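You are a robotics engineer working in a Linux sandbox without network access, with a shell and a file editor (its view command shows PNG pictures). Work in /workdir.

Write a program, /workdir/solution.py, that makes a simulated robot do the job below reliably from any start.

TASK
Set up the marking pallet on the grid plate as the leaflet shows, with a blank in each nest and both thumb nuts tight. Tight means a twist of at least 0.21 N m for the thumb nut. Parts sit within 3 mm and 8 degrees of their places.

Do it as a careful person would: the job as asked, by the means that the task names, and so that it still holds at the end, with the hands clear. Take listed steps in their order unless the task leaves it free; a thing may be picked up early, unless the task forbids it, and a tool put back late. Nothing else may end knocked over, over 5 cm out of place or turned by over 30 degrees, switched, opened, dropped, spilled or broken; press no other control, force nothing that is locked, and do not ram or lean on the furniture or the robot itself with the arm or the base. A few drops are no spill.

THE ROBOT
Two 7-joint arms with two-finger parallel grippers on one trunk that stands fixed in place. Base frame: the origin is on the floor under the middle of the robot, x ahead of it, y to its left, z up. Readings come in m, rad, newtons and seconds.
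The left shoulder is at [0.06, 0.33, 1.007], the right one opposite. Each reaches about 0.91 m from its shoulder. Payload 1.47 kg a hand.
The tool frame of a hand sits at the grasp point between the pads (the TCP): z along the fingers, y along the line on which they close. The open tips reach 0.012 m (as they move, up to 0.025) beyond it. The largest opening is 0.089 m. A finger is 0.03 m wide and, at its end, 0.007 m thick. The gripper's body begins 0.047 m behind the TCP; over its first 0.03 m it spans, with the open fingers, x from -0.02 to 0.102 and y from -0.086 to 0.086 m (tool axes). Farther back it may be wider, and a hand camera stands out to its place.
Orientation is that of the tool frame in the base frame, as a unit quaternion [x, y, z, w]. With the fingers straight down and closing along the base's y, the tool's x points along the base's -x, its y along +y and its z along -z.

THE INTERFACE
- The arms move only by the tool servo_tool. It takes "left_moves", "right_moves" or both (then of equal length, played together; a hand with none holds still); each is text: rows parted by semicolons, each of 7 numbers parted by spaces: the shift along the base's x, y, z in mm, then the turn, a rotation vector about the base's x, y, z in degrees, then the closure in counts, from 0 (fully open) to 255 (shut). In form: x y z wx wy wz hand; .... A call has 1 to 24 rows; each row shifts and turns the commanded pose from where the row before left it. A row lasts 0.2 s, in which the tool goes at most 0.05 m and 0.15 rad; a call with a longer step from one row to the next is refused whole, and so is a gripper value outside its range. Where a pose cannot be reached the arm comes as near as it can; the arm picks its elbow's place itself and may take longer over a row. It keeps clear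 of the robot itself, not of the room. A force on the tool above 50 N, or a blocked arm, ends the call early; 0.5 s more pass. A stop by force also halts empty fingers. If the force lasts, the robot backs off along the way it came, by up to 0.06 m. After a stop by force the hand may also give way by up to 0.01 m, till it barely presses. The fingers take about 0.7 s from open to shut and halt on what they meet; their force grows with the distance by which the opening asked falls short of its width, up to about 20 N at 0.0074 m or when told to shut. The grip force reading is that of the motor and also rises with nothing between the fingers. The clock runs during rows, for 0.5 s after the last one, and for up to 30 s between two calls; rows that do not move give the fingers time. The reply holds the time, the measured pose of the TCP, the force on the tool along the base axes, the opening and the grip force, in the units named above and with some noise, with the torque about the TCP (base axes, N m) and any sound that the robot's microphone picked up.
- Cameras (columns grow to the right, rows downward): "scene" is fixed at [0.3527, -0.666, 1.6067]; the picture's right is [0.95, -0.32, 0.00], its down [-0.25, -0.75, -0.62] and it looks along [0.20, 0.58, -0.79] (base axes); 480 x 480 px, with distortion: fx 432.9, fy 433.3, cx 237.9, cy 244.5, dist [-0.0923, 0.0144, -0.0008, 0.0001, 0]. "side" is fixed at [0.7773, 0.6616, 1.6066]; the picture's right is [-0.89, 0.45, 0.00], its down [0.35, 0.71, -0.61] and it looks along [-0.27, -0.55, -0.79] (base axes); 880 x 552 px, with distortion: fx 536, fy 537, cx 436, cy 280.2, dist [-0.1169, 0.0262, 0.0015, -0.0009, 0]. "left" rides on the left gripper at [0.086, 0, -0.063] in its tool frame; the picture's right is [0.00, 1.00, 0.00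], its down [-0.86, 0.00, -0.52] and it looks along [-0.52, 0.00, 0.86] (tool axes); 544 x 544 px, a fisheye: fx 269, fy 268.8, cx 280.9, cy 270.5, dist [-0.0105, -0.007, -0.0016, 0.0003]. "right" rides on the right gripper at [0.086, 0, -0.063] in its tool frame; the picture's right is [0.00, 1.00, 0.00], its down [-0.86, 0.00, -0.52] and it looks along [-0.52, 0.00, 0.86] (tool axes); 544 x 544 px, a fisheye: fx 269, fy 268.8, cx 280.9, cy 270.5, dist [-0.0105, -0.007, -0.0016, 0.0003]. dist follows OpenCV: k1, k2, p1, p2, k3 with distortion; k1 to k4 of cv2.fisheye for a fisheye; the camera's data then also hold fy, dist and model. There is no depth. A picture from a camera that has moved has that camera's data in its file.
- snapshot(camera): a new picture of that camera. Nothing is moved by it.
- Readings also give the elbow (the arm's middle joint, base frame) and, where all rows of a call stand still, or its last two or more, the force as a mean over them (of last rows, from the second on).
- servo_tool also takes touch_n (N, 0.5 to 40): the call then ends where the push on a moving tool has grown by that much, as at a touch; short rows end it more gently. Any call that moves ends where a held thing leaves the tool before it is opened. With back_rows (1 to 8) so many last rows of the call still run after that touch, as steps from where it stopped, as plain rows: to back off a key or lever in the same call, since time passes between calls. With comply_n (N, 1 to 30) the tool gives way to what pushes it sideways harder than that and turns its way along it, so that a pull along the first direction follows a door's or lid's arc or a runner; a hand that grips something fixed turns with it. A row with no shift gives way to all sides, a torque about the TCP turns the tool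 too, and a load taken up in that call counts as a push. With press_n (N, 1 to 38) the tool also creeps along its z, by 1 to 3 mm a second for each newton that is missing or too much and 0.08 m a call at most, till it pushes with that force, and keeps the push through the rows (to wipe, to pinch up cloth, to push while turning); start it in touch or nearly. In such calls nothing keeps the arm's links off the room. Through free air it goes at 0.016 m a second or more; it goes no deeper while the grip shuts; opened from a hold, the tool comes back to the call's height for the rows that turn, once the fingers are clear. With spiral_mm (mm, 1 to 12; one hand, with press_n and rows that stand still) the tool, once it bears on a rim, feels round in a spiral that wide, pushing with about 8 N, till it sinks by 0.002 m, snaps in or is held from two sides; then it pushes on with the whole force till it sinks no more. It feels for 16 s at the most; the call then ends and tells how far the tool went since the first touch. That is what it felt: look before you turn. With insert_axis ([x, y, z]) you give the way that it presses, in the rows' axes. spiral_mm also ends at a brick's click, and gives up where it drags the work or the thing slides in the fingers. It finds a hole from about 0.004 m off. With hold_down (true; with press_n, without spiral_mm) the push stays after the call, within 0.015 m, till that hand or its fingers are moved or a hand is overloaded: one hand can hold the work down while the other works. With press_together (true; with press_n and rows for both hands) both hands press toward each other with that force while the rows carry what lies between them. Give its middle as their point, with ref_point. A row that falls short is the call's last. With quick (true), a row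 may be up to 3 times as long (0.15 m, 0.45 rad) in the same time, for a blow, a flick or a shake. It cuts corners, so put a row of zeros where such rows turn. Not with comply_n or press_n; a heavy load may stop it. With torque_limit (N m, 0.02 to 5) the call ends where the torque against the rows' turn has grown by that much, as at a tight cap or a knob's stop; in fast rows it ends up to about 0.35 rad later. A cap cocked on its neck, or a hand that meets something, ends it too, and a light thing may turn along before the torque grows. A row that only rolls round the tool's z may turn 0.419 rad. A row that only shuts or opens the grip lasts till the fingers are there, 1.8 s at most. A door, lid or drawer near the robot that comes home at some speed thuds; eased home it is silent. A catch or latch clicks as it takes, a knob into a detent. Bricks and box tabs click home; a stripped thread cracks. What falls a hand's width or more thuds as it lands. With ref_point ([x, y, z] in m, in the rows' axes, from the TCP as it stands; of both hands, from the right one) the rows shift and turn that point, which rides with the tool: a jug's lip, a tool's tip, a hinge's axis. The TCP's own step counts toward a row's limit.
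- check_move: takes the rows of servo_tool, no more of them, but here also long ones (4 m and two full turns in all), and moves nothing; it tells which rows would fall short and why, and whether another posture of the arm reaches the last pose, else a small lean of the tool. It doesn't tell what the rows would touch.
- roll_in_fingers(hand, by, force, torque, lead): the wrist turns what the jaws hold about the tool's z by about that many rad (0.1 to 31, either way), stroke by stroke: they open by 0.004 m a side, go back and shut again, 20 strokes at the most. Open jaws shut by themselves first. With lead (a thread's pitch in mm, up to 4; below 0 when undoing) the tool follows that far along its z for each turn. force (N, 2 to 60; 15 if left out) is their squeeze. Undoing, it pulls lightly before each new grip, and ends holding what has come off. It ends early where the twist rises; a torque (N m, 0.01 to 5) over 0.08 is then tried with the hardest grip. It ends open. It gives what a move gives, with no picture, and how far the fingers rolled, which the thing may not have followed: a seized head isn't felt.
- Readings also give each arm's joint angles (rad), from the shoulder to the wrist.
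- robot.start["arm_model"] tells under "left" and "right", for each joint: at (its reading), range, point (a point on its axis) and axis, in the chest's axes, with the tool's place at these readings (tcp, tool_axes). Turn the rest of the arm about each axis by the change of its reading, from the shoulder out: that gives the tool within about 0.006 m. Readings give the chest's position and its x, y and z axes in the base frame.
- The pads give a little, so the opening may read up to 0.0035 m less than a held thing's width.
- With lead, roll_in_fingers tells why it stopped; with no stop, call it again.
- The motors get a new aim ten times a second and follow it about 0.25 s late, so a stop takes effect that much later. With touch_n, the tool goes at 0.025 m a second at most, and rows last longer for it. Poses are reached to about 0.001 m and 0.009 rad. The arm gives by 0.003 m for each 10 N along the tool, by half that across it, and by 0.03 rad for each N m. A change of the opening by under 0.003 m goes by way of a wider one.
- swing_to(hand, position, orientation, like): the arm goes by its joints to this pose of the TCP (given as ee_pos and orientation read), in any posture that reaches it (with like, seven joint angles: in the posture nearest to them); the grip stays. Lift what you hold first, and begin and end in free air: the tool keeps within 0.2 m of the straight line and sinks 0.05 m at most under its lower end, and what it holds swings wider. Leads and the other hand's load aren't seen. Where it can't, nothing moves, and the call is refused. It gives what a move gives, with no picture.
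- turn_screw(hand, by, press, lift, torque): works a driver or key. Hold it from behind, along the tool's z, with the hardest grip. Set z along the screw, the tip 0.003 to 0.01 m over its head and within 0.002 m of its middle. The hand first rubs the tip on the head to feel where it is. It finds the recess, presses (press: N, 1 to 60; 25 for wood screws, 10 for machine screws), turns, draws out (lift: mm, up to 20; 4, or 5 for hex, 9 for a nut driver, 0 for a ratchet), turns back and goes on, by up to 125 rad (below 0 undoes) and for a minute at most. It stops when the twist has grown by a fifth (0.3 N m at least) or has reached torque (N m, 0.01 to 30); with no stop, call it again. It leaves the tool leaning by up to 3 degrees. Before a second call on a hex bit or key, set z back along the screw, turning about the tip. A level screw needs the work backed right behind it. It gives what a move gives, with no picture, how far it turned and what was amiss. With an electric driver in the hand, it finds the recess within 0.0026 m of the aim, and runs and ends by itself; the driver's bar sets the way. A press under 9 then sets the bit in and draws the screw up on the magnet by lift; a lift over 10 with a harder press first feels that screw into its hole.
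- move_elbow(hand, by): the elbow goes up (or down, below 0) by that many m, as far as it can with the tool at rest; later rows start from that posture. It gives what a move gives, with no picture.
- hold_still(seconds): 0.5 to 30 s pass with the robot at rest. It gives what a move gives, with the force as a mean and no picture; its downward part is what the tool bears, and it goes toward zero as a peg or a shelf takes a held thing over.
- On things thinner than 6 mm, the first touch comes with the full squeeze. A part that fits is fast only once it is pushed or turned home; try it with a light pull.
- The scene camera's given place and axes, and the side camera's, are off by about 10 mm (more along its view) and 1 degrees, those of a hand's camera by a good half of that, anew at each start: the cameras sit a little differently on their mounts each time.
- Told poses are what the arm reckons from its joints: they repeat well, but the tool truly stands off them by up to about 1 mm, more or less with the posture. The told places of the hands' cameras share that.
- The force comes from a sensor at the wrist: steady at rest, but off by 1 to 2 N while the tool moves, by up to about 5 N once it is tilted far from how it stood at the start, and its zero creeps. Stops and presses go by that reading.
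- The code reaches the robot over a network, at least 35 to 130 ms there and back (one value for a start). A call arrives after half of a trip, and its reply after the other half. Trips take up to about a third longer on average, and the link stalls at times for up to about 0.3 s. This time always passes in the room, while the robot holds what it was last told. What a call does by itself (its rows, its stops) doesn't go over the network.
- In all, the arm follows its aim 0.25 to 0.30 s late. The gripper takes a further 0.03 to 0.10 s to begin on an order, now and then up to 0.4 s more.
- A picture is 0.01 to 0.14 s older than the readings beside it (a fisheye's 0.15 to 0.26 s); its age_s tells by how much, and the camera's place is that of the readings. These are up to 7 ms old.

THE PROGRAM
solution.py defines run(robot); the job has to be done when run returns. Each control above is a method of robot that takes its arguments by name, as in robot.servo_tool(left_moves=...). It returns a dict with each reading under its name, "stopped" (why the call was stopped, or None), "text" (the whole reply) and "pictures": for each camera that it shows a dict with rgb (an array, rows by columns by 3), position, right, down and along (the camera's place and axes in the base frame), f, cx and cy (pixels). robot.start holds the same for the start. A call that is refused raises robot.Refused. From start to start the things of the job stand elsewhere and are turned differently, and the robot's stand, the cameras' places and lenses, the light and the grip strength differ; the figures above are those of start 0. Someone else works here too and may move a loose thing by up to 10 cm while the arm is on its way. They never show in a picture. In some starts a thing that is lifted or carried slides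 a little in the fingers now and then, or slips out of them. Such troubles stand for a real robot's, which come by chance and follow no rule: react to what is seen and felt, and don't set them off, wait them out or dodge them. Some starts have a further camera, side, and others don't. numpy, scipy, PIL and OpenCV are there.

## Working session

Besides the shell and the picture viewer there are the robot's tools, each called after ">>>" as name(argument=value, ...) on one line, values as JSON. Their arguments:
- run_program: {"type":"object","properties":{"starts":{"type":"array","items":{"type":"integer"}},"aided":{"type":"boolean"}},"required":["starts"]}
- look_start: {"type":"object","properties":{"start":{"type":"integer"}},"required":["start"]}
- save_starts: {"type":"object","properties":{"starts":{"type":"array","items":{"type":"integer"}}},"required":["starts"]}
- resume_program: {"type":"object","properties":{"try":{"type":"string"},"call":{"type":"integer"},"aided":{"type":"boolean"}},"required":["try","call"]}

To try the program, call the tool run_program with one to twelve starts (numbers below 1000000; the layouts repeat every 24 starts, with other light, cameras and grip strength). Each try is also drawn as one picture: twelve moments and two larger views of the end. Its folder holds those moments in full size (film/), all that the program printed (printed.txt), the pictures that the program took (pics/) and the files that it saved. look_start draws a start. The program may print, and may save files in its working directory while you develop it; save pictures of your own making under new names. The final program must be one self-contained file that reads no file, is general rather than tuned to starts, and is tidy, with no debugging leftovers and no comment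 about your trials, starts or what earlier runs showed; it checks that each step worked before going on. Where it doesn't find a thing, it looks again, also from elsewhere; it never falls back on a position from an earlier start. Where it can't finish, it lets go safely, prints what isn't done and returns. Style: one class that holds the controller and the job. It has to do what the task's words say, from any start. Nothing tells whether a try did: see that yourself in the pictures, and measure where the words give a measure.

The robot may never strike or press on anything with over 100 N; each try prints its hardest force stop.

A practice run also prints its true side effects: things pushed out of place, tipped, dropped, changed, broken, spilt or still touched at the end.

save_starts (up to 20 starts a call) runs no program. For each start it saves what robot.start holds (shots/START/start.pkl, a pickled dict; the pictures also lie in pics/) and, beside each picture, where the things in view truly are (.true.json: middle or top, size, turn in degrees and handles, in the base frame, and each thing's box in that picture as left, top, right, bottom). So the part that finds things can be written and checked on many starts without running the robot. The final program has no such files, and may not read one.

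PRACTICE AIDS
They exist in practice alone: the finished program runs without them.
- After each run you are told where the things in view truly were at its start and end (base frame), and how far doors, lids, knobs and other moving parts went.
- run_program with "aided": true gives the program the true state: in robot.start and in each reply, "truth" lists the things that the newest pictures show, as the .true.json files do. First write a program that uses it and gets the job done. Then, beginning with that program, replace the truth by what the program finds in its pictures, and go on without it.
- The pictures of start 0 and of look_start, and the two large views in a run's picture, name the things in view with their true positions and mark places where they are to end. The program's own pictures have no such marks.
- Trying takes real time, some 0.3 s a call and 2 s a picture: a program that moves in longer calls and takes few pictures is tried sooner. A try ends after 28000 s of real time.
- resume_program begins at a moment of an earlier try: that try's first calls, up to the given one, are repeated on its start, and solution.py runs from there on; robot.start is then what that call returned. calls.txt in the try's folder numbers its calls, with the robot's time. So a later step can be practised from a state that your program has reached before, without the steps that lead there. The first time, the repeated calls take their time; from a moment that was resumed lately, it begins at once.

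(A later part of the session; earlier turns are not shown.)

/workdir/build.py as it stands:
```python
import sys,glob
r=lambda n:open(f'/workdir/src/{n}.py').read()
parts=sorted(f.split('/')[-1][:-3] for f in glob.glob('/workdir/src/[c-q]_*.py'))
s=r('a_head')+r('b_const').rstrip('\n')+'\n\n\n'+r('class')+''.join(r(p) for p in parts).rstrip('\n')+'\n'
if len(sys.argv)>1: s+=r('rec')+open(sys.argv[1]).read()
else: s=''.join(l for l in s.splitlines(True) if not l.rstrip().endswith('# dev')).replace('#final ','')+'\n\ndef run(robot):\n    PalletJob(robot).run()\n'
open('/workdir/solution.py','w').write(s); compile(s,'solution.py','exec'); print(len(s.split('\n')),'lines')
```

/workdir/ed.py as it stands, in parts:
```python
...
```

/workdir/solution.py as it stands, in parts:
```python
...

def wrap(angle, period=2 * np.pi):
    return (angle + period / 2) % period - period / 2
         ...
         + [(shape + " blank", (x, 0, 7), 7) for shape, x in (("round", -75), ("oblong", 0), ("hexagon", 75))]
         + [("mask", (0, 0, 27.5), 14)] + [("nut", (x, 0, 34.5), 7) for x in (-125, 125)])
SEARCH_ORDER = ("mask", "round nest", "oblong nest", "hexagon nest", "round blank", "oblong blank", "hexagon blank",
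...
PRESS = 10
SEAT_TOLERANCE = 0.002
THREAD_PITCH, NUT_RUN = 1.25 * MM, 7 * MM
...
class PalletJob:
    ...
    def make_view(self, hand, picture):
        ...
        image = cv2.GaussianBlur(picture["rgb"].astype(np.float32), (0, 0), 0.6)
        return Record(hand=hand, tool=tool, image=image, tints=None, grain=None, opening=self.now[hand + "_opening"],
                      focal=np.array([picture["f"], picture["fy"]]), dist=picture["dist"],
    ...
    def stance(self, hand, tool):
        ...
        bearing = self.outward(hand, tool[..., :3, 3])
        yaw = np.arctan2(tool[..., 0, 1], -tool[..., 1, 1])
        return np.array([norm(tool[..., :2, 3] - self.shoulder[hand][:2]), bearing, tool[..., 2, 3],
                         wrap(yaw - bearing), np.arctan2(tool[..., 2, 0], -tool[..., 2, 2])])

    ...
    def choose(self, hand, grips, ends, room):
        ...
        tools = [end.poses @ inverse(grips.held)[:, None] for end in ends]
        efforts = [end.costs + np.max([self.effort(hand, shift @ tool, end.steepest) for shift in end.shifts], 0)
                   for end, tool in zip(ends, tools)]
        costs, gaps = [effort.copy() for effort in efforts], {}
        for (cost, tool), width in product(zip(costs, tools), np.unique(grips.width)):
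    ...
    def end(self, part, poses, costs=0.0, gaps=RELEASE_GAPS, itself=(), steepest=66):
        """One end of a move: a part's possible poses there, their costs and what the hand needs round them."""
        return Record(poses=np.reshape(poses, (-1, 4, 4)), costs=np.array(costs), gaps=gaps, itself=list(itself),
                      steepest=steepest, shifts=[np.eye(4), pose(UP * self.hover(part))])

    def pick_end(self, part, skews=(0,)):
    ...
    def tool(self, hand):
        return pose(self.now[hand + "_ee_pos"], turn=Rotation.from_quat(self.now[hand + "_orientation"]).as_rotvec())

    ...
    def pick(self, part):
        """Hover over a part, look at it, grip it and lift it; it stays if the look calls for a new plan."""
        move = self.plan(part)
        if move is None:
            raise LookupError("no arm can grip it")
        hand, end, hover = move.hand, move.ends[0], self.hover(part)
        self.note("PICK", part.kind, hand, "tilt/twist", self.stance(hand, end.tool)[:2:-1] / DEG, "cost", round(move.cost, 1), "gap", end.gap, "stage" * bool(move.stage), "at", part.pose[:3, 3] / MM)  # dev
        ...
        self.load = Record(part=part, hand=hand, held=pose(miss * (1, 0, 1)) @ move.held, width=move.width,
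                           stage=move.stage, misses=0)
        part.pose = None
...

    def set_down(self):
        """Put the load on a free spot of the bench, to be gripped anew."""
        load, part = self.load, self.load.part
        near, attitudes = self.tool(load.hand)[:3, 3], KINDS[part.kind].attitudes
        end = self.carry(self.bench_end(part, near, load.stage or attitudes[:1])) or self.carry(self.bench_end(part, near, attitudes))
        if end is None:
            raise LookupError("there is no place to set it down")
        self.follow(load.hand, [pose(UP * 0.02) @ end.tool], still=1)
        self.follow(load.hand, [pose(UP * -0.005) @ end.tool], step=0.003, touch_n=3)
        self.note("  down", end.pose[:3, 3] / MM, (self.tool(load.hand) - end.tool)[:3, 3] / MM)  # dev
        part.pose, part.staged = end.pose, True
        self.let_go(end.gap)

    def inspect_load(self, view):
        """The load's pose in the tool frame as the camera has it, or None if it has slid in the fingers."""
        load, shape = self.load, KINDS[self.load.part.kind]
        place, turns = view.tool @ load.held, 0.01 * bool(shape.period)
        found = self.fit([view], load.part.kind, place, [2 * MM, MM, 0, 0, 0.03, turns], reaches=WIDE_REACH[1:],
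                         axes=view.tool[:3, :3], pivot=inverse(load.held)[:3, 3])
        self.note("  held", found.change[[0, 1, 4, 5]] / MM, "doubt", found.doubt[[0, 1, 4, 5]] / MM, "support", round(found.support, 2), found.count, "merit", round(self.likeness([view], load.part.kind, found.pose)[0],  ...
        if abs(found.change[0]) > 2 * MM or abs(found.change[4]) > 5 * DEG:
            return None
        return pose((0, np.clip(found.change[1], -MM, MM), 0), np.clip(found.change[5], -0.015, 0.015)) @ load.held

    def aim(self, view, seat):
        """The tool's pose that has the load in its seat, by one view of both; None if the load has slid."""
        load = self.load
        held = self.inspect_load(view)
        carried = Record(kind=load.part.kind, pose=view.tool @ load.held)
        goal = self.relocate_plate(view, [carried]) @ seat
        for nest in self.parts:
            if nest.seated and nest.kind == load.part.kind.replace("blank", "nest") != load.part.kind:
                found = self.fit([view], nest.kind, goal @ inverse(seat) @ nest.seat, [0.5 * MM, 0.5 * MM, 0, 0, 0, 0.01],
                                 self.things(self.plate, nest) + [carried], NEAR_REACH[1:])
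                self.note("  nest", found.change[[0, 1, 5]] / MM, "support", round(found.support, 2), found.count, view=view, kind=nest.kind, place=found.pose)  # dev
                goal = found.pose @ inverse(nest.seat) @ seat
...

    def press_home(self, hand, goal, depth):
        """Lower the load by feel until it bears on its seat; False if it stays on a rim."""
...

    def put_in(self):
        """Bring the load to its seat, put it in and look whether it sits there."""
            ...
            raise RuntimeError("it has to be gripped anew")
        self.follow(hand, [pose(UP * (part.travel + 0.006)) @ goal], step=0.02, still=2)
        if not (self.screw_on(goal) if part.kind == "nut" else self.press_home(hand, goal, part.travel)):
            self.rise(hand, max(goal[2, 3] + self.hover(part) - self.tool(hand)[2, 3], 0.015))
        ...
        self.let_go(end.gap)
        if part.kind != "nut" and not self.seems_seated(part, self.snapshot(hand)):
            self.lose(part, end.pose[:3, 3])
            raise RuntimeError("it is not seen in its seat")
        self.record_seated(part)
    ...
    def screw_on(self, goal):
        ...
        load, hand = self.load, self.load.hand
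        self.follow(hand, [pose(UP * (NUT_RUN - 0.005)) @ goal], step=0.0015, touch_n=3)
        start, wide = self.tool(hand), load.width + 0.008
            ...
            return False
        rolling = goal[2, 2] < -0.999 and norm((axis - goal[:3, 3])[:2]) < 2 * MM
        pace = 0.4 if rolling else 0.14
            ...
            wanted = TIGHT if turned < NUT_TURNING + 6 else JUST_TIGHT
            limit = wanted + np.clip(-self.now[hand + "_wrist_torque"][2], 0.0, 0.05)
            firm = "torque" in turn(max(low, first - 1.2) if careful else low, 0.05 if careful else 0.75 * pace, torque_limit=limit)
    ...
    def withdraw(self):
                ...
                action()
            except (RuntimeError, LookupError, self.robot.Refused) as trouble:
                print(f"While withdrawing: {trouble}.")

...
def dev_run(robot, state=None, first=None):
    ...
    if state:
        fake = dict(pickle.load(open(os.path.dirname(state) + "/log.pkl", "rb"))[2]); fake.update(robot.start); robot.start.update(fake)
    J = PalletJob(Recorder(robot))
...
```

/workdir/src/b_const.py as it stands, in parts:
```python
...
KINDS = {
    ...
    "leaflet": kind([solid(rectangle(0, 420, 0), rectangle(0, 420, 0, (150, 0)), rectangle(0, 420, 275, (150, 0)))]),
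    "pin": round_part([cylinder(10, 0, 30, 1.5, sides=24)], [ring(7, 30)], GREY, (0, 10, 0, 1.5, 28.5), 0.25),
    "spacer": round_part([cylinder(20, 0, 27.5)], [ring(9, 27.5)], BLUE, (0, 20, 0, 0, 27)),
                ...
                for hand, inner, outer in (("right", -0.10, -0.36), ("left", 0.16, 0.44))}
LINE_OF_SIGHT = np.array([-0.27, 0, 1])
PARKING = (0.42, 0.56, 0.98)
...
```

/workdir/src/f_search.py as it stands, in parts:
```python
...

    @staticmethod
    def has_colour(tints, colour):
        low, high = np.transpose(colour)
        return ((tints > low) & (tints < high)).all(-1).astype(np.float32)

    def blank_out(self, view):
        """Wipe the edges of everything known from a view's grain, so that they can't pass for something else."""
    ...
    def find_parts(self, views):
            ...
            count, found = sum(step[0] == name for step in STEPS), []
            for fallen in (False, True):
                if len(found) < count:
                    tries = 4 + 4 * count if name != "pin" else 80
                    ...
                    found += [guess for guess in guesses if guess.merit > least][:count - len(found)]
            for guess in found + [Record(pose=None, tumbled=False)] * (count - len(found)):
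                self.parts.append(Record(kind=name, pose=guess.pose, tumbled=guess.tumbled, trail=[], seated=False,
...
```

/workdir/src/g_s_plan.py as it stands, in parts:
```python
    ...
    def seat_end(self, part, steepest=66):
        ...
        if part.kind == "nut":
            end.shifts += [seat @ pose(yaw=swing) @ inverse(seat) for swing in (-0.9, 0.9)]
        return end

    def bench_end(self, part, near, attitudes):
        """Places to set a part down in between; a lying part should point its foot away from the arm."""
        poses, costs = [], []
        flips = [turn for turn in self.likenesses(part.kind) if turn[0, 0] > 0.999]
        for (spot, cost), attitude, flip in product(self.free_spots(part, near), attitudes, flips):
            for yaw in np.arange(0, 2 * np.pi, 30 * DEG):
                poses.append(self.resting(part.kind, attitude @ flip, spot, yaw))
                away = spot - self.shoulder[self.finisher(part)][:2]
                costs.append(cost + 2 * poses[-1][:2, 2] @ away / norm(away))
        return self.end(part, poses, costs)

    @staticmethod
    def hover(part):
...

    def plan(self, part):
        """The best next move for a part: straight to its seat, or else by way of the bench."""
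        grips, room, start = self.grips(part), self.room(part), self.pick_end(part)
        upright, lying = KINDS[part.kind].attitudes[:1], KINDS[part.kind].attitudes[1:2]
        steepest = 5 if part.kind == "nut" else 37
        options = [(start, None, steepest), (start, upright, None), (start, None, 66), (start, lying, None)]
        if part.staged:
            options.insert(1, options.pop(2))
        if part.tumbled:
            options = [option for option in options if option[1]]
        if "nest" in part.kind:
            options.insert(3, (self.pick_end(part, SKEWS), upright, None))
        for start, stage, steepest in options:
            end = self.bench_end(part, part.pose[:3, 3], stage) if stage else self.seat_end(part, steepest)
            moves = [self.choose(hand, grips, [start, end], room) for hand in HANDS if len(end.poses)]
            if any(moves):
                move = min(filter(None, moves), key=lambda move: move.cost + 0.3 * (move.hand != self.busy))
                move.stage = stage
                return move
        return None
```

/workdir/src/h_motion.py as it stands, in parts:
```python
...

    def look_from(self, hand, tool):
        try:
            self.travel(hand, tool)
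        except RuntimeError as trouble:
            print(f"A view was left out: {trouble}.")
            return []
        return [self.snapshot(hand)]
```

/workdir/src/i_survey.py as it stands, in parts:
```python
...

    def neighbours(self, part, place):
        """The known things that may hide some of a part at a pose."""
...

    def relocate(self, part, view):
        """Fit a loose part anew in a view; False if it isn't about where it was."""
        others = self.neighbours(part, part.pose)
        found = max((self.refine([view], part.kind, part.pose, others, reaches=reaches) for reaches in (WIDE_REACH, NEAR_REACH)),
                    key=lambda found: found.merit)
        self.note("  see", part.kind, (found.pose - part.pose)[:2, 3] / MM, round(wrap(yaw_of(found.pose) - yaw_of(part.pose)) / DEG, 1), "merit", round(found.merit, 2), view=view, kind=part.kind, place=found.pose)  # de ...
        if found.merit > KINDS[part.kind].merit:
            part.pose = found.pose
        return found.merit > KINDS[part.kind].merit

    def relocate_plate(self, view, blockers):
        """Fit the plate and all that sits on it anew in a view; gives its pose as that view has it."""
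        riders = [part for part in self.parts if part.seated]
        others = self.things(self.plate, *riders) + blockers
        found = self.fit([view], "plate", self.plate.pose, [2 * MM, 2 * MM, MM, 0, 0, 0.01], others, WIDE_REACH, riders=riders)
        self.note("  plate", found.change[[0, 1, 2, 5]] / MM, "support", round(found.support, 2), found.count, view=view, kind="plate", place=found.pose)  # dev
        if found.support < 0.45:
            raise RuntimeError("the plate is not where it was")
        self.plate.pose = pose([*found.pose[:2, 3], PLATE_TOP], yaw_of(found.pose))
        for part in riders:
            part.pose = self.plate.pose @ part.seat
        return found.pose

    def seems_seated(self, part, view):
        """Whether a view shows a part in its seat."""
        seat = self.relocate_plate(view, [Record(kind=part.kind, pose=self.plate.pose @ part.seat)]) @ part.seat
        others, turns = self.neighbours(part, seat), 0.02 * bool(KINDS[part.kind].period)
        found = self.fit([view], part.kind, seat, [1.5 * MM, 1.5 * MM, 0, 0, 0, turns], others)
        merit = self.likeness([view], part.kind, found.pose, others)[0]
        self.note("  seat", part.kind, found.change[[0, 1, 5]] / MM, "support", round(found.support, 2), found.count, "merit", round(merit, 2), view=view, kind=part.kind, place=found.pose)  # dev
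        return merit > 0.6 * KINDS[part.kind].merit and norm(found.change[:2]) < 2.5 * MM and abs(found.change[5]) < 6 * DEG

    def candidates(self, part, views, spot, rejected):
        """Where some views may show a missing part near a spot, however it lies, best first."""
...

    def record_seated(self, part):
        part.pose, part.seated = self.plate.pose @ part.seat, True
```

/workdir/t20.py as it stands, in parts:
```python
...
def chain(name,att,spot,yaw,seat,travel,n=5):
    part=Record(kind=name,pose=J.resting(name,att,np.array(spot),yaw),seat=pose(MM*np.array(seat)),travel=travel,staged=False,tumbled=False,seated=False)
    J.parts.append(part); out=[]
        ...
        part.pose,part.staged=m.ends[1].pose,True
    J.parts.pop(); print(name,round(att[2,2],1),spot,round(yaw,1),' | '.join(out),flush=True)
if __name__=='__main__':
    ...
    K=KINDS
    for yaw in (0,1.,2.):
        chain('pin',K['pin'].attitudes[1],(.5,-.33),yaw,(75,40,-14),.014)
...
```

View /workdir/v/a.png

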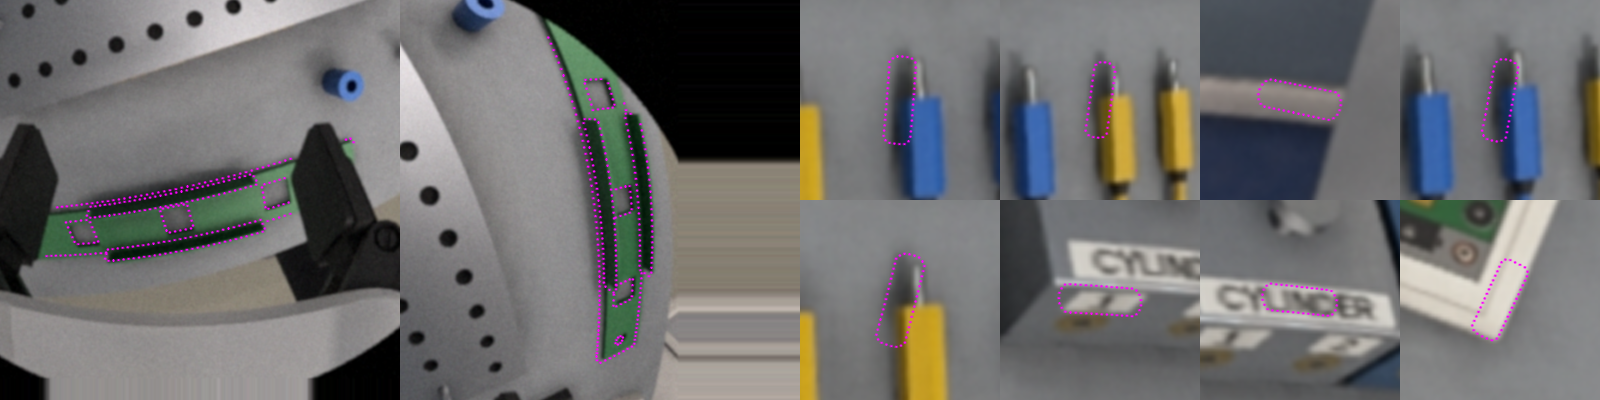

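```bash
cd /workdir && python - <<'E'
from ed import *
between('f_search','''            for fallen in (False, True):
                if len(found) < count:''','''            for guess in found + [''','''            for fallen in (False,) if name == "pin" else (False, True):
                if len(found) < count:
                    tries = 80 if name == "pin" else 4 + 4 * count
                    guesses = self.search(views, name, self.things() + found, fallen=fallen, tries=tries)
                    self.note(name, fallen, [round(float(part.merit), 2) for part in guesses[:count + 1]])  # dev
                    found += [guess for guess in guesses if guess.merit > KINDS[name].merit][:count - len(found)]
''')
sub('b_const','(0, 10, 0, 1.5, 28.5), 0.25)','(0, 10, 0, 1.5, 28.5), 0.21)')
S='i_survey'
between(S,'    @staticmethod\n    def lose(','    def neighbours(','''    @staticmethod
    def lose(part, *trail):
        """Note that a part is missing, with where it was last and, if it was on its way, where it came from."""
        part.pose, part.trail, part.seated = None, [np.array(place[:2]) for place in trail], False

''')
between(S,'    def relocate(','    def seems_seated(','''    def relocate(self, part, view):
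        """Fit a loose part anew in a view; False if it isn't about where it was."""
        others, least = self.neighbours(part, part.pose), KINDS[part.kind].merit
        found = max((self.refine([view], part.kind, part.pose, others, reaches) for reaches in (WIDE_REACH, NEAR_REACH)),
                    key=lambda found: found.merit)
        self.note("  see", part.kind, (found.pose - part.pose)[:2, 3] / MM, round(wrap(yaw_of(found.pose @ inverse(part.pose))) / DEG, 1), "merit", round(found.merit, 2), view=view, kind=part.kind, place=found.pose)  # dev
        if found.merit < least * (0.47 if part.kind == "pin" or part.tumbled else 0.8):
            return False
        part.pose = between(part.pose, found.pose, 1.0 if found.merit > 1.2 * least else 0.5)
        return True

    def relocate_plate(self, view, blockers):
        """Fit the plate and all that sits on it anew; gives a pose halfway between the known one and the view's."""
        riders, known = [part for part in self.parts if part.seated], self.plate.pose
        others = self.things(self.plate, *riders) + blockers
        found = self.fit([view], "plate", known, [2 * MM, 2 * MM, MM, 0, 0, 0.01], others, WIDE_REACH, riders=riders)
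        self.note("  plate", found.change[[0, 1, 2, 5]] / MM, "support", round(found.support, 2), found.count, view=view, kind="plate", place=found.pose)  # dev
        seen, share = found.pose, 0.25
        if found.support < 0.45:
            found = self.spot_plate(view)
            seen, share = known if found is None else found.pose, 1.0
            seen = seen @ pose(yaw=np.pi * (seen[:3, 0] @ known[:3, 0] < 0))
        self.plate.pose = between(known, pose([*seen[:2, 3], PLATE_TOP], yaw_of(seen)), share)
        for part in riders:
            part.pose = self.plate.pose @ part.seat
        if norm((self.plate.pose - known)[:3, 3]) > 6 * MM:
            raise RuntimeError("the plate has been moved")
        return between(self.plate.pose, seen, 0.35)

''')
sub(S,'norm(found.change[:2]) < 2.5 * MM and abs(found.change[5]) < 6 * DEG','norm(found.change[:2]) < 3 * MM and abs(found.change[5]) < 6 * DEG')
sub(S,'return merit > 0.6 * KINDS[part.kind].merit and','least = KINDS[part.kind].merit * (0.5 if part.kind == "pin" else 0.75)\n        return merit > least and')
between(S,'    def candidates(','    def record_seated(','''    def look_around(self, spot):
        """Two views of a place on the bench, from its left and its right."""
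        return [view for twist in (-40, 40) for view in self.look_at((*spot, BENCH), twist, height=0.13)]

    def candidates(self, part, views, spot):
        """Where some views may show a missing part near a spot, however it lies, likeliest first."""
        name, shape, others = part.kind, KINDS[part.kind], self.things()
        area, tries = np.repeat(spot, 2) + 0.16 * np.array([-1, 1, -1, 1]), 25 if name == "pin" else 5
        for view in views:
            self.blank_out(view)
        found = [guess for fallen in (False, True) for guess in self.search(views, name, others, area, fallen, tries)
                 if self.apart(self.plate, apply(guess.pose, shape.middle)) > 2 * MM]
        sockets = [part.seat @ pose(UP * NUT_RUN * (name == "nut"))]
        sockets += [pose((x * MM, y * MM, part.seat[2, 3])) for x, y in HOLES if name in ("pin", "target")]
        found += [Record(kind=name, pose=place, merit=self.likeness(views, name, place, others)[0], tumbled=False)
                  for place in self.plate.pose @ np.array(sockets)]
        found.sort(key=lambda guess: norm(guess.pose[:2, 3] - spot) * shape.merit - guess.merit)
        distinct = []
        for guess in found:
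            middle = apply(guess.pose, shape.middle)
            if guess.merit > 0.7 * shape.merit and all(self.apart(other, middle) > 2 * MM for other in others[1:] + distinct):
                distinct.append(guess)
        return distinct

    def confirm(self, guess, views):
        """A guess as it comes out with a close look added to the views."""
        middle, others = apply(guess.pose, KINDS[guess.kind].middle), self.neighbours(guess, guess.pose)
        close = self.look_at(middle, height=0.07)
        for view in close:
            self.blank_out(view)
        views = close + self.best_views(views, middle, others)
        found = self.refine(views, guess.kind, guess.pose, others, WIDE_REACH[1:], guess.tumbled)
        self.note("  candidate", middle / MM, "up", found.pose[2, 2].round(2), guess.tumbled, round(guess.merit, 2), round(found.merit, 2), view=views[0], kind=guess.kind, place=found.pose)  # dev
        return found

    def sightings(self, part):
        """Close looks at whatever may be a missing part: along its trail, ever farther off, and last among clutter."""
        trail = part.trail or [self.plate.pose[:2, 3]]
        count = int(norm(trail[-1] - trail[0]) / 0.18) + 1
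        spots = [trail[0] + (trail[-1] - trail[0]) * (index + 0.4) / count for index in range(count)]
        spots += sorted(SEARCH_SPOTS, key=lambda spot: norm(spot - spots[0]))
        tried, doubtful = [], []
        for spot in spots:
            views = self.look_around(spot)
            for guess in self.candidates(part, views, spot)[:3]:
                middle = apply(guess.pose, KINDS[part.kind].middle)
                if self.widened(self.clutter, 12)[self.cells(middle)] > BENCH + MM or self.apart(self.leaflet, middle) < 0.02:
                    doubtful.append((guess, views))
                elif all(norm(middle - place) > 4 * MM for place in tried):
                    tried.append(middle)
                    yield self.confirm(guess, views)
            while doubtful and max(guess.merit for guess, _ in doubtful) > KINDS[part.kind].merit + 0.2:
                doubtful.sort(key=lambda entry: entry[0].merit)
                yield self.confirm(*doubtful.pop())
        for guess, views in sorted(doubtful, key=lambda entry: -entry[0].merit)[:4]:
            yield self.confirm(guess, views)

    def find_again(self, part):
        """Look for a missing part until a close look shows it."""
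        for found in self.sightings(part):
            if found.merit > KINDS[part.kind].merit + 0.04:
                part.pose, part.tumbled, part.staged = self.levelled(part.kind, found.pose), found.tumbled, False
                return
        raise LookupError("it was not found")

''')
sub('b_const','LINE_OF_SIGHT =','SEARCH_SPOTS = np.mgrid[0.32:0.9:0.18, -0.45:0.6:0.2].reshape(2, -1).T\nLINE_OF_SIGHT =')
between('h_motion','    def look_from(',None,'''    def look_from(self, hand, tool):
        """A list of at most one view from a pose of the tool, or from as near to it as the arm gets."""
        try:
            self.travel(hand, tool)
        except RuntimeError as trouble:
            if norm((self.tool(hand) - tool)[:3, 3]) > 0.08:
                print(f"A view was left out: {trouble}.")
                return []
        return [self.snapshot(hand)]
''')
P='g_s_plan'
between(P,'    def bench_end(','    @staticmethod\n    def hover(','''    def bench_end(self, part, near, attitudes):
        """Places to set a part down in between; one that is laid down may be let go just above the bench."""
        poses, costs = [], []
        flips = [turn for turn in self.likenesses(part.kind) if turn[0, 0] > 0.999]
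        for (spot, cost), attitude, flip in product(self.free_spots(part, near), attitudes, flips):
            away = spot - self.shoulder[self.finisher(part)][:2]
            for yaw, lift in product(np.arange(0, 2 * np.pi, 30 * DEG), (0,) if attitude[2, 2] > 0.9 else (0, 0.005, 0.01)):
                poses.append(pose(UP * lift) @ self.resting(part.kind, attitude @ flip, spot, yaw))
                costs.append(cost + 200 * lift + poses[-1][:2, 2] @ away / norm(away))
        return self.end(part, poses, costs)

''')
between(P,'    def plan(',None,'''    def plan(self, part):
        """The best next move for a part: straight to its seat, or else by way of the bench."""
        grips, room, start = self.grips(part), self.room(part), self.pick_end(part)
        upright, lying = KINDS[part.kind].attitudes[:1], KINDS[part.kind].attitudes[1:2]
        easy = Record(start=start, stage=None, steepest=5 if part.kind == "nut" else 37)
        steep, staged = Record(start=start, stage=None, steepest=66), Record(start=start, stage=upright)
        if part.tumbled or part.pose[2, 2] < 0.9 and abs(part.pose[2, 2]) < 0.9:
            options = [staged] + [steep] * (not part.tumbled)
        else:
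            options = [easy, steep, staged] if part.staged else [easy, staged, steep]
        if "nest" in part.kind:
            options.append(Record(start=self.pick_end(part, SKEWS), stage=upright))
        if lying:
            options.append(Record(start=start, stage=lying))
        for option in options:
            stage = option.stage
            end = self.bench_end(part, part.pose[:3, 3], stage) if stage else self.seat_end(part, option.steepest)
            moves = [self.choose(hand, grips, [option.start, end], room) for hand in HANDS if len(end.poses)]
            if any(moves):
                move = min(filter(None, moves), key=lambda move: move.cost + 0.3 * (move.hand != self.busy))
                move.stage = stage
                return move
        raise LookupError("no arm can grip it")
''')
sub(P,'if part.tumbled or part.pose[2, 2] < 0.9 and abs(part.pose[2, 2]) < 0.9:','if part.tumbled or abs(part.pose[2, 2]) < 0.9:')
E
sed -i "s/chain('round nest',K\['round nest'\].attitudes\[2\].*$/chain('hexagon blank',pose(turn=(0.9,0,0))@pose(yaw=0.3),(.5,-.33),1,(75,0,7),.007)/; s/for yaw in (0,1.,2.):/for yaw in (2.,):/; s/pose=J.resting(name,att,np.array(spot),yaw)/pose=J.levelled(name,J.resting(name,att,np.array(spot),yaw))/" t20.py; timeout 550 python t20.py
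```

```text
[0.52 0.05] [(array([ 0.47, -0.12]), np.float64(0.2817403658185093)), (array([ 0.44, -0.07]), np.float64(0.34916185358655655)), (array([0.62, 0.19]), np.float64(0.7827298384500234))]
pin 0.0 (0.5, -0.33) 2.0 r [-28, 62] c10.9 up1 stage 1s | l [0, 0] c1.5 up1 SEAT 1s
target -1.0 (0.5, -0.33) 0 r [62, -28] c11.9 up0 stage 1s | r [55, -35] c6.2 up1 stage 0s | l [0, 0] c2.0 up1 SEAT 1s
target 0.4 (0.5, -0.33) 1 r [-28, 40] c5.0 up1 stage 0s | l [0, 0] c2.0 up1 SEAT 1s
spacer 0.0 (0.5, -0.33) 1 r [55, -35] c10.3 up1 stage 0s | r [0, 0] c0.9 up1 SEAT 1s
nut 0.0 (0.5, -0.33) 1 r [-35, 55] c5.4 up1 SEAT 2s
round blank 0.0 (0.5, -0.33) 1 r [-28, 62] c7.5 up1 stage 1s | r [0, 0] c1.1 up1 SEAT 0s
oblong blank 0.0 (0.5, -0.33) 1 l [55, -35] c6.2 up-1 stage 4s | l [0, 0] c0.6 up-1 SEAT 1s
oblong blank 0.0 (0.5, -0.33) 1 r [-35, 55] c7.1 up1 stage 2s | r [0, 0] c0.6 up1 SEAT 1s
hexagon blank 0.0 (0.5, -0.33) 1 r [-28, 62] c12.1 up-1 stage 1s | l [0, 0] c0.7 up-1 SEAT 1s
hexagon blank 0.6 (0.5, -0.33) 1 r [-28, 22] c3.3 up1 stage 2s | l [0, 0] c0.7 up1 SEAT 1s
```

```bash
cd /workdir && python - <<'E'
from ed import *
P='g_s_plan'
sub(P,'''        """Places to set a part down in between; one that is laid down may be let go just above the bench."""
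        poses, costs = [], []
''','''        """Places to set a part down in between; one that can't topple may be let go just above the bench."""
        poses, costs, shape = [], [], KINDS[part.kind]
''')
sub(P,'''            for yaw, lift in product(np.arange(0, 2 * np.pi, 30 * DEG), (0,) if attitude[2, 2] > 0.9 else (0, 0.005, 0.01)):
''','''            lifts = (0,) if attitude[2, 2] > 0.9 and shape.radius < 0.6 * shape.height else (0, 0.005, 0.01)
            for yaw, lift in product(np.arange(0, 2 * np.pi, 30 * DEG), lifts):
''')
sub(P,'''costs.append(cost + 200 * lift + poses[-1][:2, 2] @ away / norm(away))''','''costs.append(cost + 400 * lift + poses[-1][:2, 2] @ away / norm(away))''')
sub(P,'''        efforts = [end.costs + np.max([self.effort(hand, shift @ tool, end.steepest) for shift in end.shifts], 0)
                   for end, tool in zip(ends, tools)]''','''        efforts = [end.costs + np.max([self.effort(hand, shift @ tool, end.steepest) for shift in end.shifts], 0)
                   + sum(np.minimum(self.effort(hand, wish @ tool), 3) / 2 for wish in end.wishes)
                   for end, tool in zip(ends, tools)]''')
sub(P,'''        """One end of a move: a part's possible poses there, their costs and what the hand needs round them."""''','''        """One end of a move: a part's possible poses there, their costs and what the hand needs round them.

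        The arm must be able to make the shifts from there and had better be able to make the wishes.
        """''')
sub(P,'shifts=[np.eye(4), pose(UP * self.hover(part))])','shifts=[np.eye(4), pose(UP * self.hover(part))], wishes=[])')
sub(P,'''            end.shifts += [seat @ pose(yaw=swing) @ inverse(seat) for swing in (-0.9, 0.9)]
''','''            end.shifts += [seat @ pose(yaw=swing) @ inverse(seat) for swing in (-0.5, -1.0)]
            end.wishes += [seat @ pose(yaw=swing) @ inverse(seat) for swing in (-2.0, -3.0)]
''')
between(P,'    def plan(',None,'''    def plan(self, part):
        """The best next move for a part: straight to its seat, or else by way of the bench."""
        grips, room, best = self.grips(part), self.room(part), Record(cost=np.inf)
        upright, lying = KINDS[part.kind].attitudes[:1], KINDS[part.kind].attitudes[1:2]
        # Each option: a surcharge, the skews in picking, and the attitudes on the bench or the steepest tilt at the seat.
        options = [(20 if part.staged else 2.5, (0,), upright, None)]
        if abs(part.pose[2, 2]) > 0.9 and not part.tumbled:
            options.append((0, (0,), None, 5 if part.kind == "nut" else 37))
        if not part.tumbled:
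            options.append((1 if part.staged and abs(part.pose[2, 2]) > 0.9 else 12, (0,), None, 66))
        if "nest" in part.kind:
            options.append((30, SKEWS, upright, None))
        if lying:
            options.append((40, (0,), lying, None))
        for surcharge, skews, stage, steepest in sorted(options, key=lambda option: option[0]):
            if best.cost < surcharge + 2.5:
                break
            end = self.bench_end(part, part.pose[:3, 3], stage) if stage else self.seat_end(part, steepest)
            ends = [self.pick_end(part, skews), end]
            for move in filter(None, [self.choose(hand, grips, ends, room) for hand in HANDS if len(end.poses)]):
                move.stage, move.cost = stage, move.cost + surcharge + 0.3 * (move.hand != self.busy)
                best = min(best, move, key=lambda move: move.cost)
        if np.isinf(best.cost):
            raise LookupError("no arm can grip it")
        return best
''')
W='j_work'
sub(W,'''        move = self.plan(part)
        if move is None:
            raise LookupError("no arm can grip it")
''','''        move = self.plan(part)
''')
sub(W,'stage=move.stage, misses=0)','stage=move.stage, origin=part.pose[:3, 3], misses=0)')
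between(W,'    def set_down(','    def aim(','''    def set_down(self):
        """Put the load on a free spot of the bench, to be gripped anew."""
        load, part, shape = self.load, self.load.part, KINDS[self.load.part.kind]
        near = self.tool(load.hand)[:3, 3]
        end = (self.carry(self.bench_end(part, near, load.stage or shape.attitudes[:1]))
               or self.carry(self.bench_end(part, near, shape.attitudes)))
        if end is None:
            raise LookupError("there is no place to set it down")
        landing = pose(UP * (BENCH - apply(end.pose, shape.corners)[:, 2].min()))
        self.follow(load.hand, [pose(UP * 0.015) @ end.tool], step=0.02, still=1)
        self.follow(load.hand, [pose(UP * -0.005) @ landing @ end.tool], step=0.003, touch_n=3)
        self.note("  down", end.pose[:3, 3] / MM, round(end.pose[2, 2], 1), landing[2, 3].round(3), (self.tool(load.hand) - end.tool)[:3, 3] / MM)  # dev
        part.pose, part.staged, part.tumbled = landing @ end.pose, True, False
        self.let_go(end.gap)
        if abs(part.pose[2, 2]) < 0.9:
            self.lose(part, part.pose[:3, 3])

    def inspect_load(self, view):
        """The load's pose in the tool frame as the camera has it, or None if it has slid in the fingers."""
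        load, part, shape = self.load, self.load.part, KINDS[self.load.part.kind]
        place = view.tool @ load.held
        found = self.fit([view], part.kind, place, [2 * MM, MM, 0, 0, 0.015, 0.01 * bool(shape.period)], (), WIDE_REACH[1:],
                         pose(yaw=heading(view.tool))[:3, :3], inverse(load.held)[:3, 3])
        foot = UP * shape.height * (place[2, 2] < 0)
        offset = (apply(found.pose, foot) - apply(place, foot)) * (1, 1, 0)
        self.note("  held", found.change[[0, 1, 4, 5]] / MM, "foot", offset[:2] / MM, "support", round(found.support, 2), found.count, "merit", round(self.likeness([view], load.part.kind, found.pose)[0], 2), view=view, kind=load.part.kind, place=found.pose, nominal=place)  # dev
        if norm(offset) < 2.5 * MM:
            seen = pose(place[:3, 3] + offset, np.clip(found.change[5], -0.015, 0.015)) @ pose(-place[:3, 3]) @ place
            return inverse(view.tool) @ seen
        if part.regripped:
            return load.held
        part.regripped = True
        return None

''')
between(W,'    def press_home(','    def put_in(','''    def touch_down(self, hand, goal, depth, force):
        """Lower the load by feel, at its goal and then at places round it; gives each aim and how high it stays."""
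        for offset in apply(pose(yaw=heading(goal)), PECKS):
            aim = pose(offset) @ goal
            self.follow(hand, [pose(UP * (depth + 0.006)) @ aim], step=0.02, still=2)
            self.follow(hand, [pose(UP * -0.004) @ aim], step=force * 0.6 * MM, touch_n=force)
            self.note("  touch", offset[:2] / MM, (self.tool(hand) - aim)[:3, 3] / MM)  # dev
            yield aim, self.tool(hand)[2, 3] - goal[2, 3]
            self.rise(hand, max(goal[2, 3] + depth - self.tool(hand)[2, 3], 0) + 0.01)

    def press_home(self, hand, goal, depth):
        """Find the way into the load's seat and press it down there; False if it stays on a rim."""
        for _, left in self.touch_down(hand, goal, depth, 6):
            if left > depth - 1.2 * MM:
                continue
            for _ in range(8):
                self.follow(hand, [], still=4, press_n=PRESS, insert_axis=[0, 0, -1])
                before, left = left, self.tool(hand)[2, 3] - goal[2, 3]
                self.note("  press", round(before / MM, 1), (self.tool(hand) - goal)[:3, 3] / MM, "F", np.array(self.now[hand + "_wrist_force"]))  # dev
                stalled = left < SEAT_TOLERANCE or before - left < 0.7 * MM
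                if stalled and self.upward_force(hand) > 0.5 * PRESS or left < -SEAT_TOLERANCE:
                    break
            if left < min(depth / 2, depth - 4 * MM):
                return True
        return False

''')
sub(W,'''        self.follow(hand, [pose(UP * (part.travel + 0.006)) @ goal], step=0.02, still=2)
        if not (''','''        if not (''')
sub(W,'''        if part.kind != "nut" and not self.seems_seated(part, self.snapshot(hand)):
            self.lose(part, end.pose[:3, 3])
''','''        if not (part.kind == "nut" or self.seems_seated(part, self.snapshot(hand))
                or any(self.seems_seated(part, view) for view in self.look_around(end.pose[:2, 3]))):
            self.lose(part, end.pose[:3, 3])
''')
sub('a_head','def wrap(','''def heading(tool):
    """The level direction in which a hand's camera stands out."""
    return np.arctan2(tool[..., 0, 1], -tool[..., 1, 1])


def wrap(''')
sub(P,'''        yaw = np.arctan2(tool[..., 0, 1], -tool[..., 1, 1])
''','')
sub(P,'wrap(yaw - bearing)','wrap(heading(tool) - bearing)')
sub('b_const','SEAT_TOLERANCE =','''# Where a part tries for its seat in turn: along and across the fingers.
PECKS = 1.3 * MM * np.array([(0, 0, 0), (1, 0, 0), (-1, 0, 0), (0, 1, 0), (0, -1, 0), (2, 0, 0), (-2, 0, 0)])
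SEAT_TOLERANCE =''')
sub('b_const','[("mask", (0, 0, 27.5), 14)]','[("mask", (0, 0, 27.5), 13.5)]')
between('k_nut','''        self.follow(hand, [pose(UP * (NUT_RUN - 0.005)) @ goal], step=0.0015''','        rolling =','''        landings = self.touch_down(hand, goal, NUT_RUN, 3)
        goal, run = next((landing for landing in landings if landing[1] < NUT_RUN + 2 * MM), (None, None))
        if goal is None:
            return False
        axis = (goal @ load.held)[:3, 3]
''')
sub('l_job','''        except (RuntimeError, LookupError, self.robot.Refused) as trouble:
            print(f"Giving up: {trouble}.")''','''        except Exception as trouble:
            import traceback; print(traceback.format_exc()[-600:])  # dev
            print(f"Giving up: {trouble}.")''')
sub('l_job','''            except (RuntimeError, LookupError, self.robot.Refused) as trouble:
                print(f"While''','''            except Exception as trouble:
                print(f"While''')
E
grep -h "  touch" runs/017*/notes.txt runs/016*/notes.txt 2>/dev/null| tr '\n' ';'; python build.py x/full.py; python -m pyflakes solution.py 2>&1 | head; sed -i 's/^    J.parts.pop(); print/    J.parts.pop(); print/' t20.py; timeout 550 python t20.py; cat t15.py | head -30
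```

```text
 680   touch [-0.5  0.2  6.4]; 922   touch [-0.5 -0.4  6.8]; 797   touch [-0.3  0.2  6.6]; 609   touch [-0.2 -0.   6. ]; 559   touch [-0.5  0.1  5.2]; 687   touch [0.5 0.  9.7];1670 lines
python3.13: No module named pyflakes
[0.52 0.05] [(array([ 0.47, -0.12]), np.float64(0.2817403658185093)), (array([ 0.44, -0.07]), np.float64(0.34916185358655655)), (array([0.62, 0.19]), np.float64(0.7827298384500234))]
pin 0.0 (0.5, -0.33) 2.0 r [-28, 62] c13.7 up1 stage 1s | l [0, 0] c1.8 up1 SEAT 1s
target -1.0 (0.5, -0.33) 0 r [62, -28] c54.2 up0 stage 1s | r [55, -35] c26.5 up1 stage 1s | l [0, 0] c2.3 up1 SEAT 1s
target 0.4 (0.5, -0.33) 1 r [-28, 40] c7.8 up1 stage 1s | l [0, 0] c2.3 up1 SEAT 1s
spacer 0.0 (0.5, -0.33) 1 r [55, -35] c13.1 up1 stage 1s | r [0, 0] c1.2 up1 SEAT 1s
nut 0.0 (0.5, -0.33) 1 r [-28, 62] c12.9 up-1 stage 2s | l [0, 0] c1.8 up-1 SEAT 0s
round blank 0.0 (0.5, -0.33) 1 r [-28, 62] c10.3 up1 stage 4s | r [0, 0] c1.4 up1 SEAT 1s
oblong blank 0.0 (0.5, -0.33) 1 l [55, -35] c9.0 up-1 stage 18s | l [0, 0] c0.9 up-1 SEAT 1s
oblong blank 0.0 (0.5, -0.33) 1 r [-35, 55] c9.9 up1 stage 5s | r [0, 0] c0.9 up1 SEAT 1s
hexagon blank 0.0 (0.5, -0.33) 1 r [-28, 62] c14.9 up-1 stage 4s | l [0, 0] c1.0 up-1 SEAT 1s
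hexagon blank 0.6 (0.5, -0.33) 1 r [-28, 22] c6.1 up1 stage 10s | l [0, 0] c1.0 up1 SEAT 1s
from dev import *
import time
for s in map(int,sys.argv[1:]):
    J,V=world(s); J.map_clutter(V); t=time.time(); out=f'{s}: '
    for p in J.parts: p.seat=None
    for name,xyz,depth in STEPS:
        p=min([p for p in J.parts if p.kind==name and p.seat is None],key=lambda p:norm(p.pose[:3,3]-apply(J.plate.pose,MM*np.array(xyz))))
        p.seat=pose(MM*np.array(xyz)); p.travel=depth*MM
        for k in range(3):
            m=J.plan(p); tag=name[0]+name.split()[-1][:2]
            if m is None: out+=f'{tag} NONE({p.pose[:2,3]}) | '; break
            J.busy=m.hand; a,b=[J.stance(m.hand,e.tool) for e in m.ends]
            if m.cost>6 or m.stage or k: out+=f"{tag} sk{wrap(yaw_of(m.ends[0].pose)-yaw_of(p.pose),np.pi)/DEG:.0f} {m.hand[0]} t{a[4]/DEG:.0f} w{a[3]/DEG:.0f}>{b[3]/DEG:.0f} c{m.cost:.1f}{' STAGE' if m.stage else ''} | "
            p.pose=m.ends[1].pose
            if not m.stage: break
        p.pose=J.plate.pose@p.seat
    print(out,f'{time.time()-t:.0f}s')
```

```bash
cd /workdir && cat > t24.py <<'E'
import pickle,sys,os,numpy as np
os.makedirs('/tmp/mock',exist_ok=True); os.chdir('/tmp/mock'); open('notes.txt','w')
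exec(open('/workdir/solution.py').read())
d='/workdir/runs/017_start4'
import glob
st=sorted(glob.glob(d+'/state_*.pkl'),key=lambda f:int(f.split('_')[-1][:-4]))[17]
class Mock:
    class Refused(Exception): pass
    def __init__(s):
        s.start=dict(pickle.load(open(d+'/log.pkl','rb'))[2]); s.T={}; s.t=0; s.o=.0275; s.turn=0; s.floor=0; s.n=0
    def reply(s,stop=None):
        r=dict(s.start,time_s=s.t,stopped=stop,text='')
        for h,T in s.T.items():
            r[h+'_ee_pos']=T[:3,3].copy(); r[h+'_orientation']=Rotation.from_matrix(T[:3,:3]).as_quat(); r[h+'_opening']=s.o
            M=0 if s.turn<38 or s.o>.03 else -0.2+0.55*(((s.turn-38)/.52+.36)%1)
            r[h+'_wrist_torque']=[0,0,M]; r[h+'_wrist_force']=[0,0,s.F]
        return r
    def servo_tool(s,touch_n=None,press_n=None,**k):
        h=[h for h in HANDS if h+'_moves' in k][0]; R=np.array([x.split() for x in k[h+'_moves'].split(';')],float); s.n+=1; s.F=10 if press_n else 0
        assert len(R)<=24
        for r in R:
            assert norm(r[:3])<=50 and norm(r[3:6])*DEG<=.419,r
            T=s.T[h]; p=T[:3,3]+r[:3]*MM; T=pose(turn=r[3:6]*DEG)@T; T[:3,3]=p; s.T[h]=T; s.t+=.2
            s.o=max(.0275,FULL_OPENING*(1-r[6]/255))
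            if s.o<.028: s.turn-=r[5]*DEG
            if s.turn>4 and r[2]>1 and s.o<.028: s.F=-5
            if touch_n and p[2]<s.floor: T[2,3]=s.floor; break
        s.t+=.5; return s.reply()
m=Mock(); J=PalletJob(m); vars(J).update(pickle.load(open(st,'rb'))); J.clutter=J.clutter.repeat(4,0).repeat(4,1)
for p in J.parts: p.tumbled=p.regripped=False
part=[p for p in J.parts if not p.seated][0]; mv=J.plan(part); print(part.kind,mv.hand,mv.cost,J.stance(mv.hand,mv.ends[1].tool)[3:]/DEG)
goal=mv.ends[1].tool; m.T[mv.hand]=pose(UP*.045)@goal; m.F=0; m.floor=goal[2,3]+.006; J.now=m.reply(); J.closure[mv.hand]=255
J.load=Record(part=part,hand=mv.hand,held=mv.held,width=mv.width,stage=None,origin=np.zeros(3),misses=0); part.pose=None
print(J.screw_on(goal),m.turn,m.n,m.t); m.floor=goal[2,3]+.013; print(J.press_home(mv.hand,goal,.014)); m.floor=goal[2,3]; print(J.press_home(mv.hand,goal,.014))
E
python t24.py; cut -c1-200 /tmp/mock/notes.txt | grep -v "touch \[" | sed -n '1,4p;12,30p'; (python t15.py 0 1 3 5 7 8 > /tmp/a.txt & python t15.py 10 11 13 15 19 22 > /tmp/b.txt; wait) 2>&1 | tail -3
```

```text
nut left 1.9490856875557645 [76.7  0. ]
   3   range -3.5 0.8 rolling True
   6   stroke 3.5 [0.  0.  4.8] F [0 0 0] M 0.0 zero 0.0 o 0.0275 []
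  14   stroke 7.8 [0.  0.  3.9] F [0 0 0] M 0.0 zero 0.0 o 0.0275 []
  77   stroke 37.9 [0. 0. 0.] F [0 0 0] M 0.0 zero 0.0 o 0.0275 []
  85   stroke 42.2 [0. 0. 0.] F [0 0 0] M 0.04 zero 0.0 o 0.0275 []
  93   TIGHT 42.2 [0.1, 0.17, 0.23, 0.29]
True 42.44045583575268 49 92.50000000000057
False
 119   press 0.0 [0. 0. 0.] F [ 0  0 10]
True
    m=J.plan(p); tag=name[0]+name.split()[-1][:2]
  File "<string>", line 975, in plan
AttributeError: 'types.SimpleNamespace' object has no attribute 'staged'
```

```bash
cd /workdir && sed -i 's/for p in J.parts: p.seat=None/for p in J.parts: p.seat=None; p.staged=p.tumbled=False/; s/            p.pose=m.ends\[1\].pose/            p.pose=m.ends[1].pose; p.staged=True/' t15.py; (python t15.py 0 1 3 5 7 8 > /tmp/a.txt & python t15.py 10 11 13 15 19 22 > /tmp/b.txt; wait) 2>&1 | tail -3; cat /tmp/a.txt /tmp/b.txt
```

```text
0: nnu sk-75 r t0 w0>1 c4.9 STAGE | nnu sk-75 l t0 w-7>75 c2.3 |  15s
1: one sk0 l t28 w-41>17 c8.3 | nnu sk-75 r t0 w2>-11 c5.2 STAGE | nnu sk-60 l t0 w6>80 c2.3 |  18s
3:  15s
5: rne sk0 l t35 w-79>31 c8.7 | nnu sk-75 r t28 w6>1 c8.2 STAGE | nnu sk-75 l t0 w0>84 c2.3 |  16s
7: rne sk0 l t28 w79>16 c8.0 |  13s
8: hne sk30 l t28 w-49>13 c39.7 STAGE | hne sk0 r t0 w-42>-21 c3.1 |  17s
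10: one sk30 l t28 w-38>12 c39.2 STAGE | one sk0 l t0 w12>10 c0.8 | nnu sk-60 r t10 w7>-9 c6.0 STAGE | nnu sk-60 l t0 w1>81 c2.3 |  15s
11: ppi sk-60 r t49 w20>1 c15.2 STAGE | ppi sk-75 l t0 w-7>5 c1.8 | nnu sk-60 r t28 w7>1 c8.3 STAGE | nnu sk-60 l t0 w7>83 c2.3 |  21s
13: nnu sk-75 r t10 w-4>2 c6.3 STAGE | nnu sk-75 l t0 w-2>80 c2.3 |  14s
15: tta sk90 r t35 w-2>-6 c6.7 | nnu sk-75 r t0 w5>-1 c5.0 STAGE | nnu sk-75 l t0 w-4>79 c2.2 |  13s
19: nnu sk-75 r t35 w-5>2 c12.2 STAGE | nnu sk0 r t0 w2>82 c2.0 | nnu sk90 r t10 w-4>2 c6.1 STAGE | nnu sk-75 l t0 w-6>78 c2.2 |  17s
22: ppi sk-75 r t0 w7>-4 c4.5 STAGE | ppi sk-60 l t20 w-4>6 c3.4 | ssp sk-75 r t20 w0>-4 c6.4 STAGE | ssp sk-60 l t0 w-4>43 c1.4 | tta sk-75 r t35 w4>-6 c6.1 | nnu sk-75 r t0 w-1>1 c4.9 STAGE | nnu sk-60 l t0 w7>73 c2.6 | nnu sk-75 r t0 w3>-11 c5.0 STAGE | nnu sk15 r t20 w4>25 c7.6 |  22s
```

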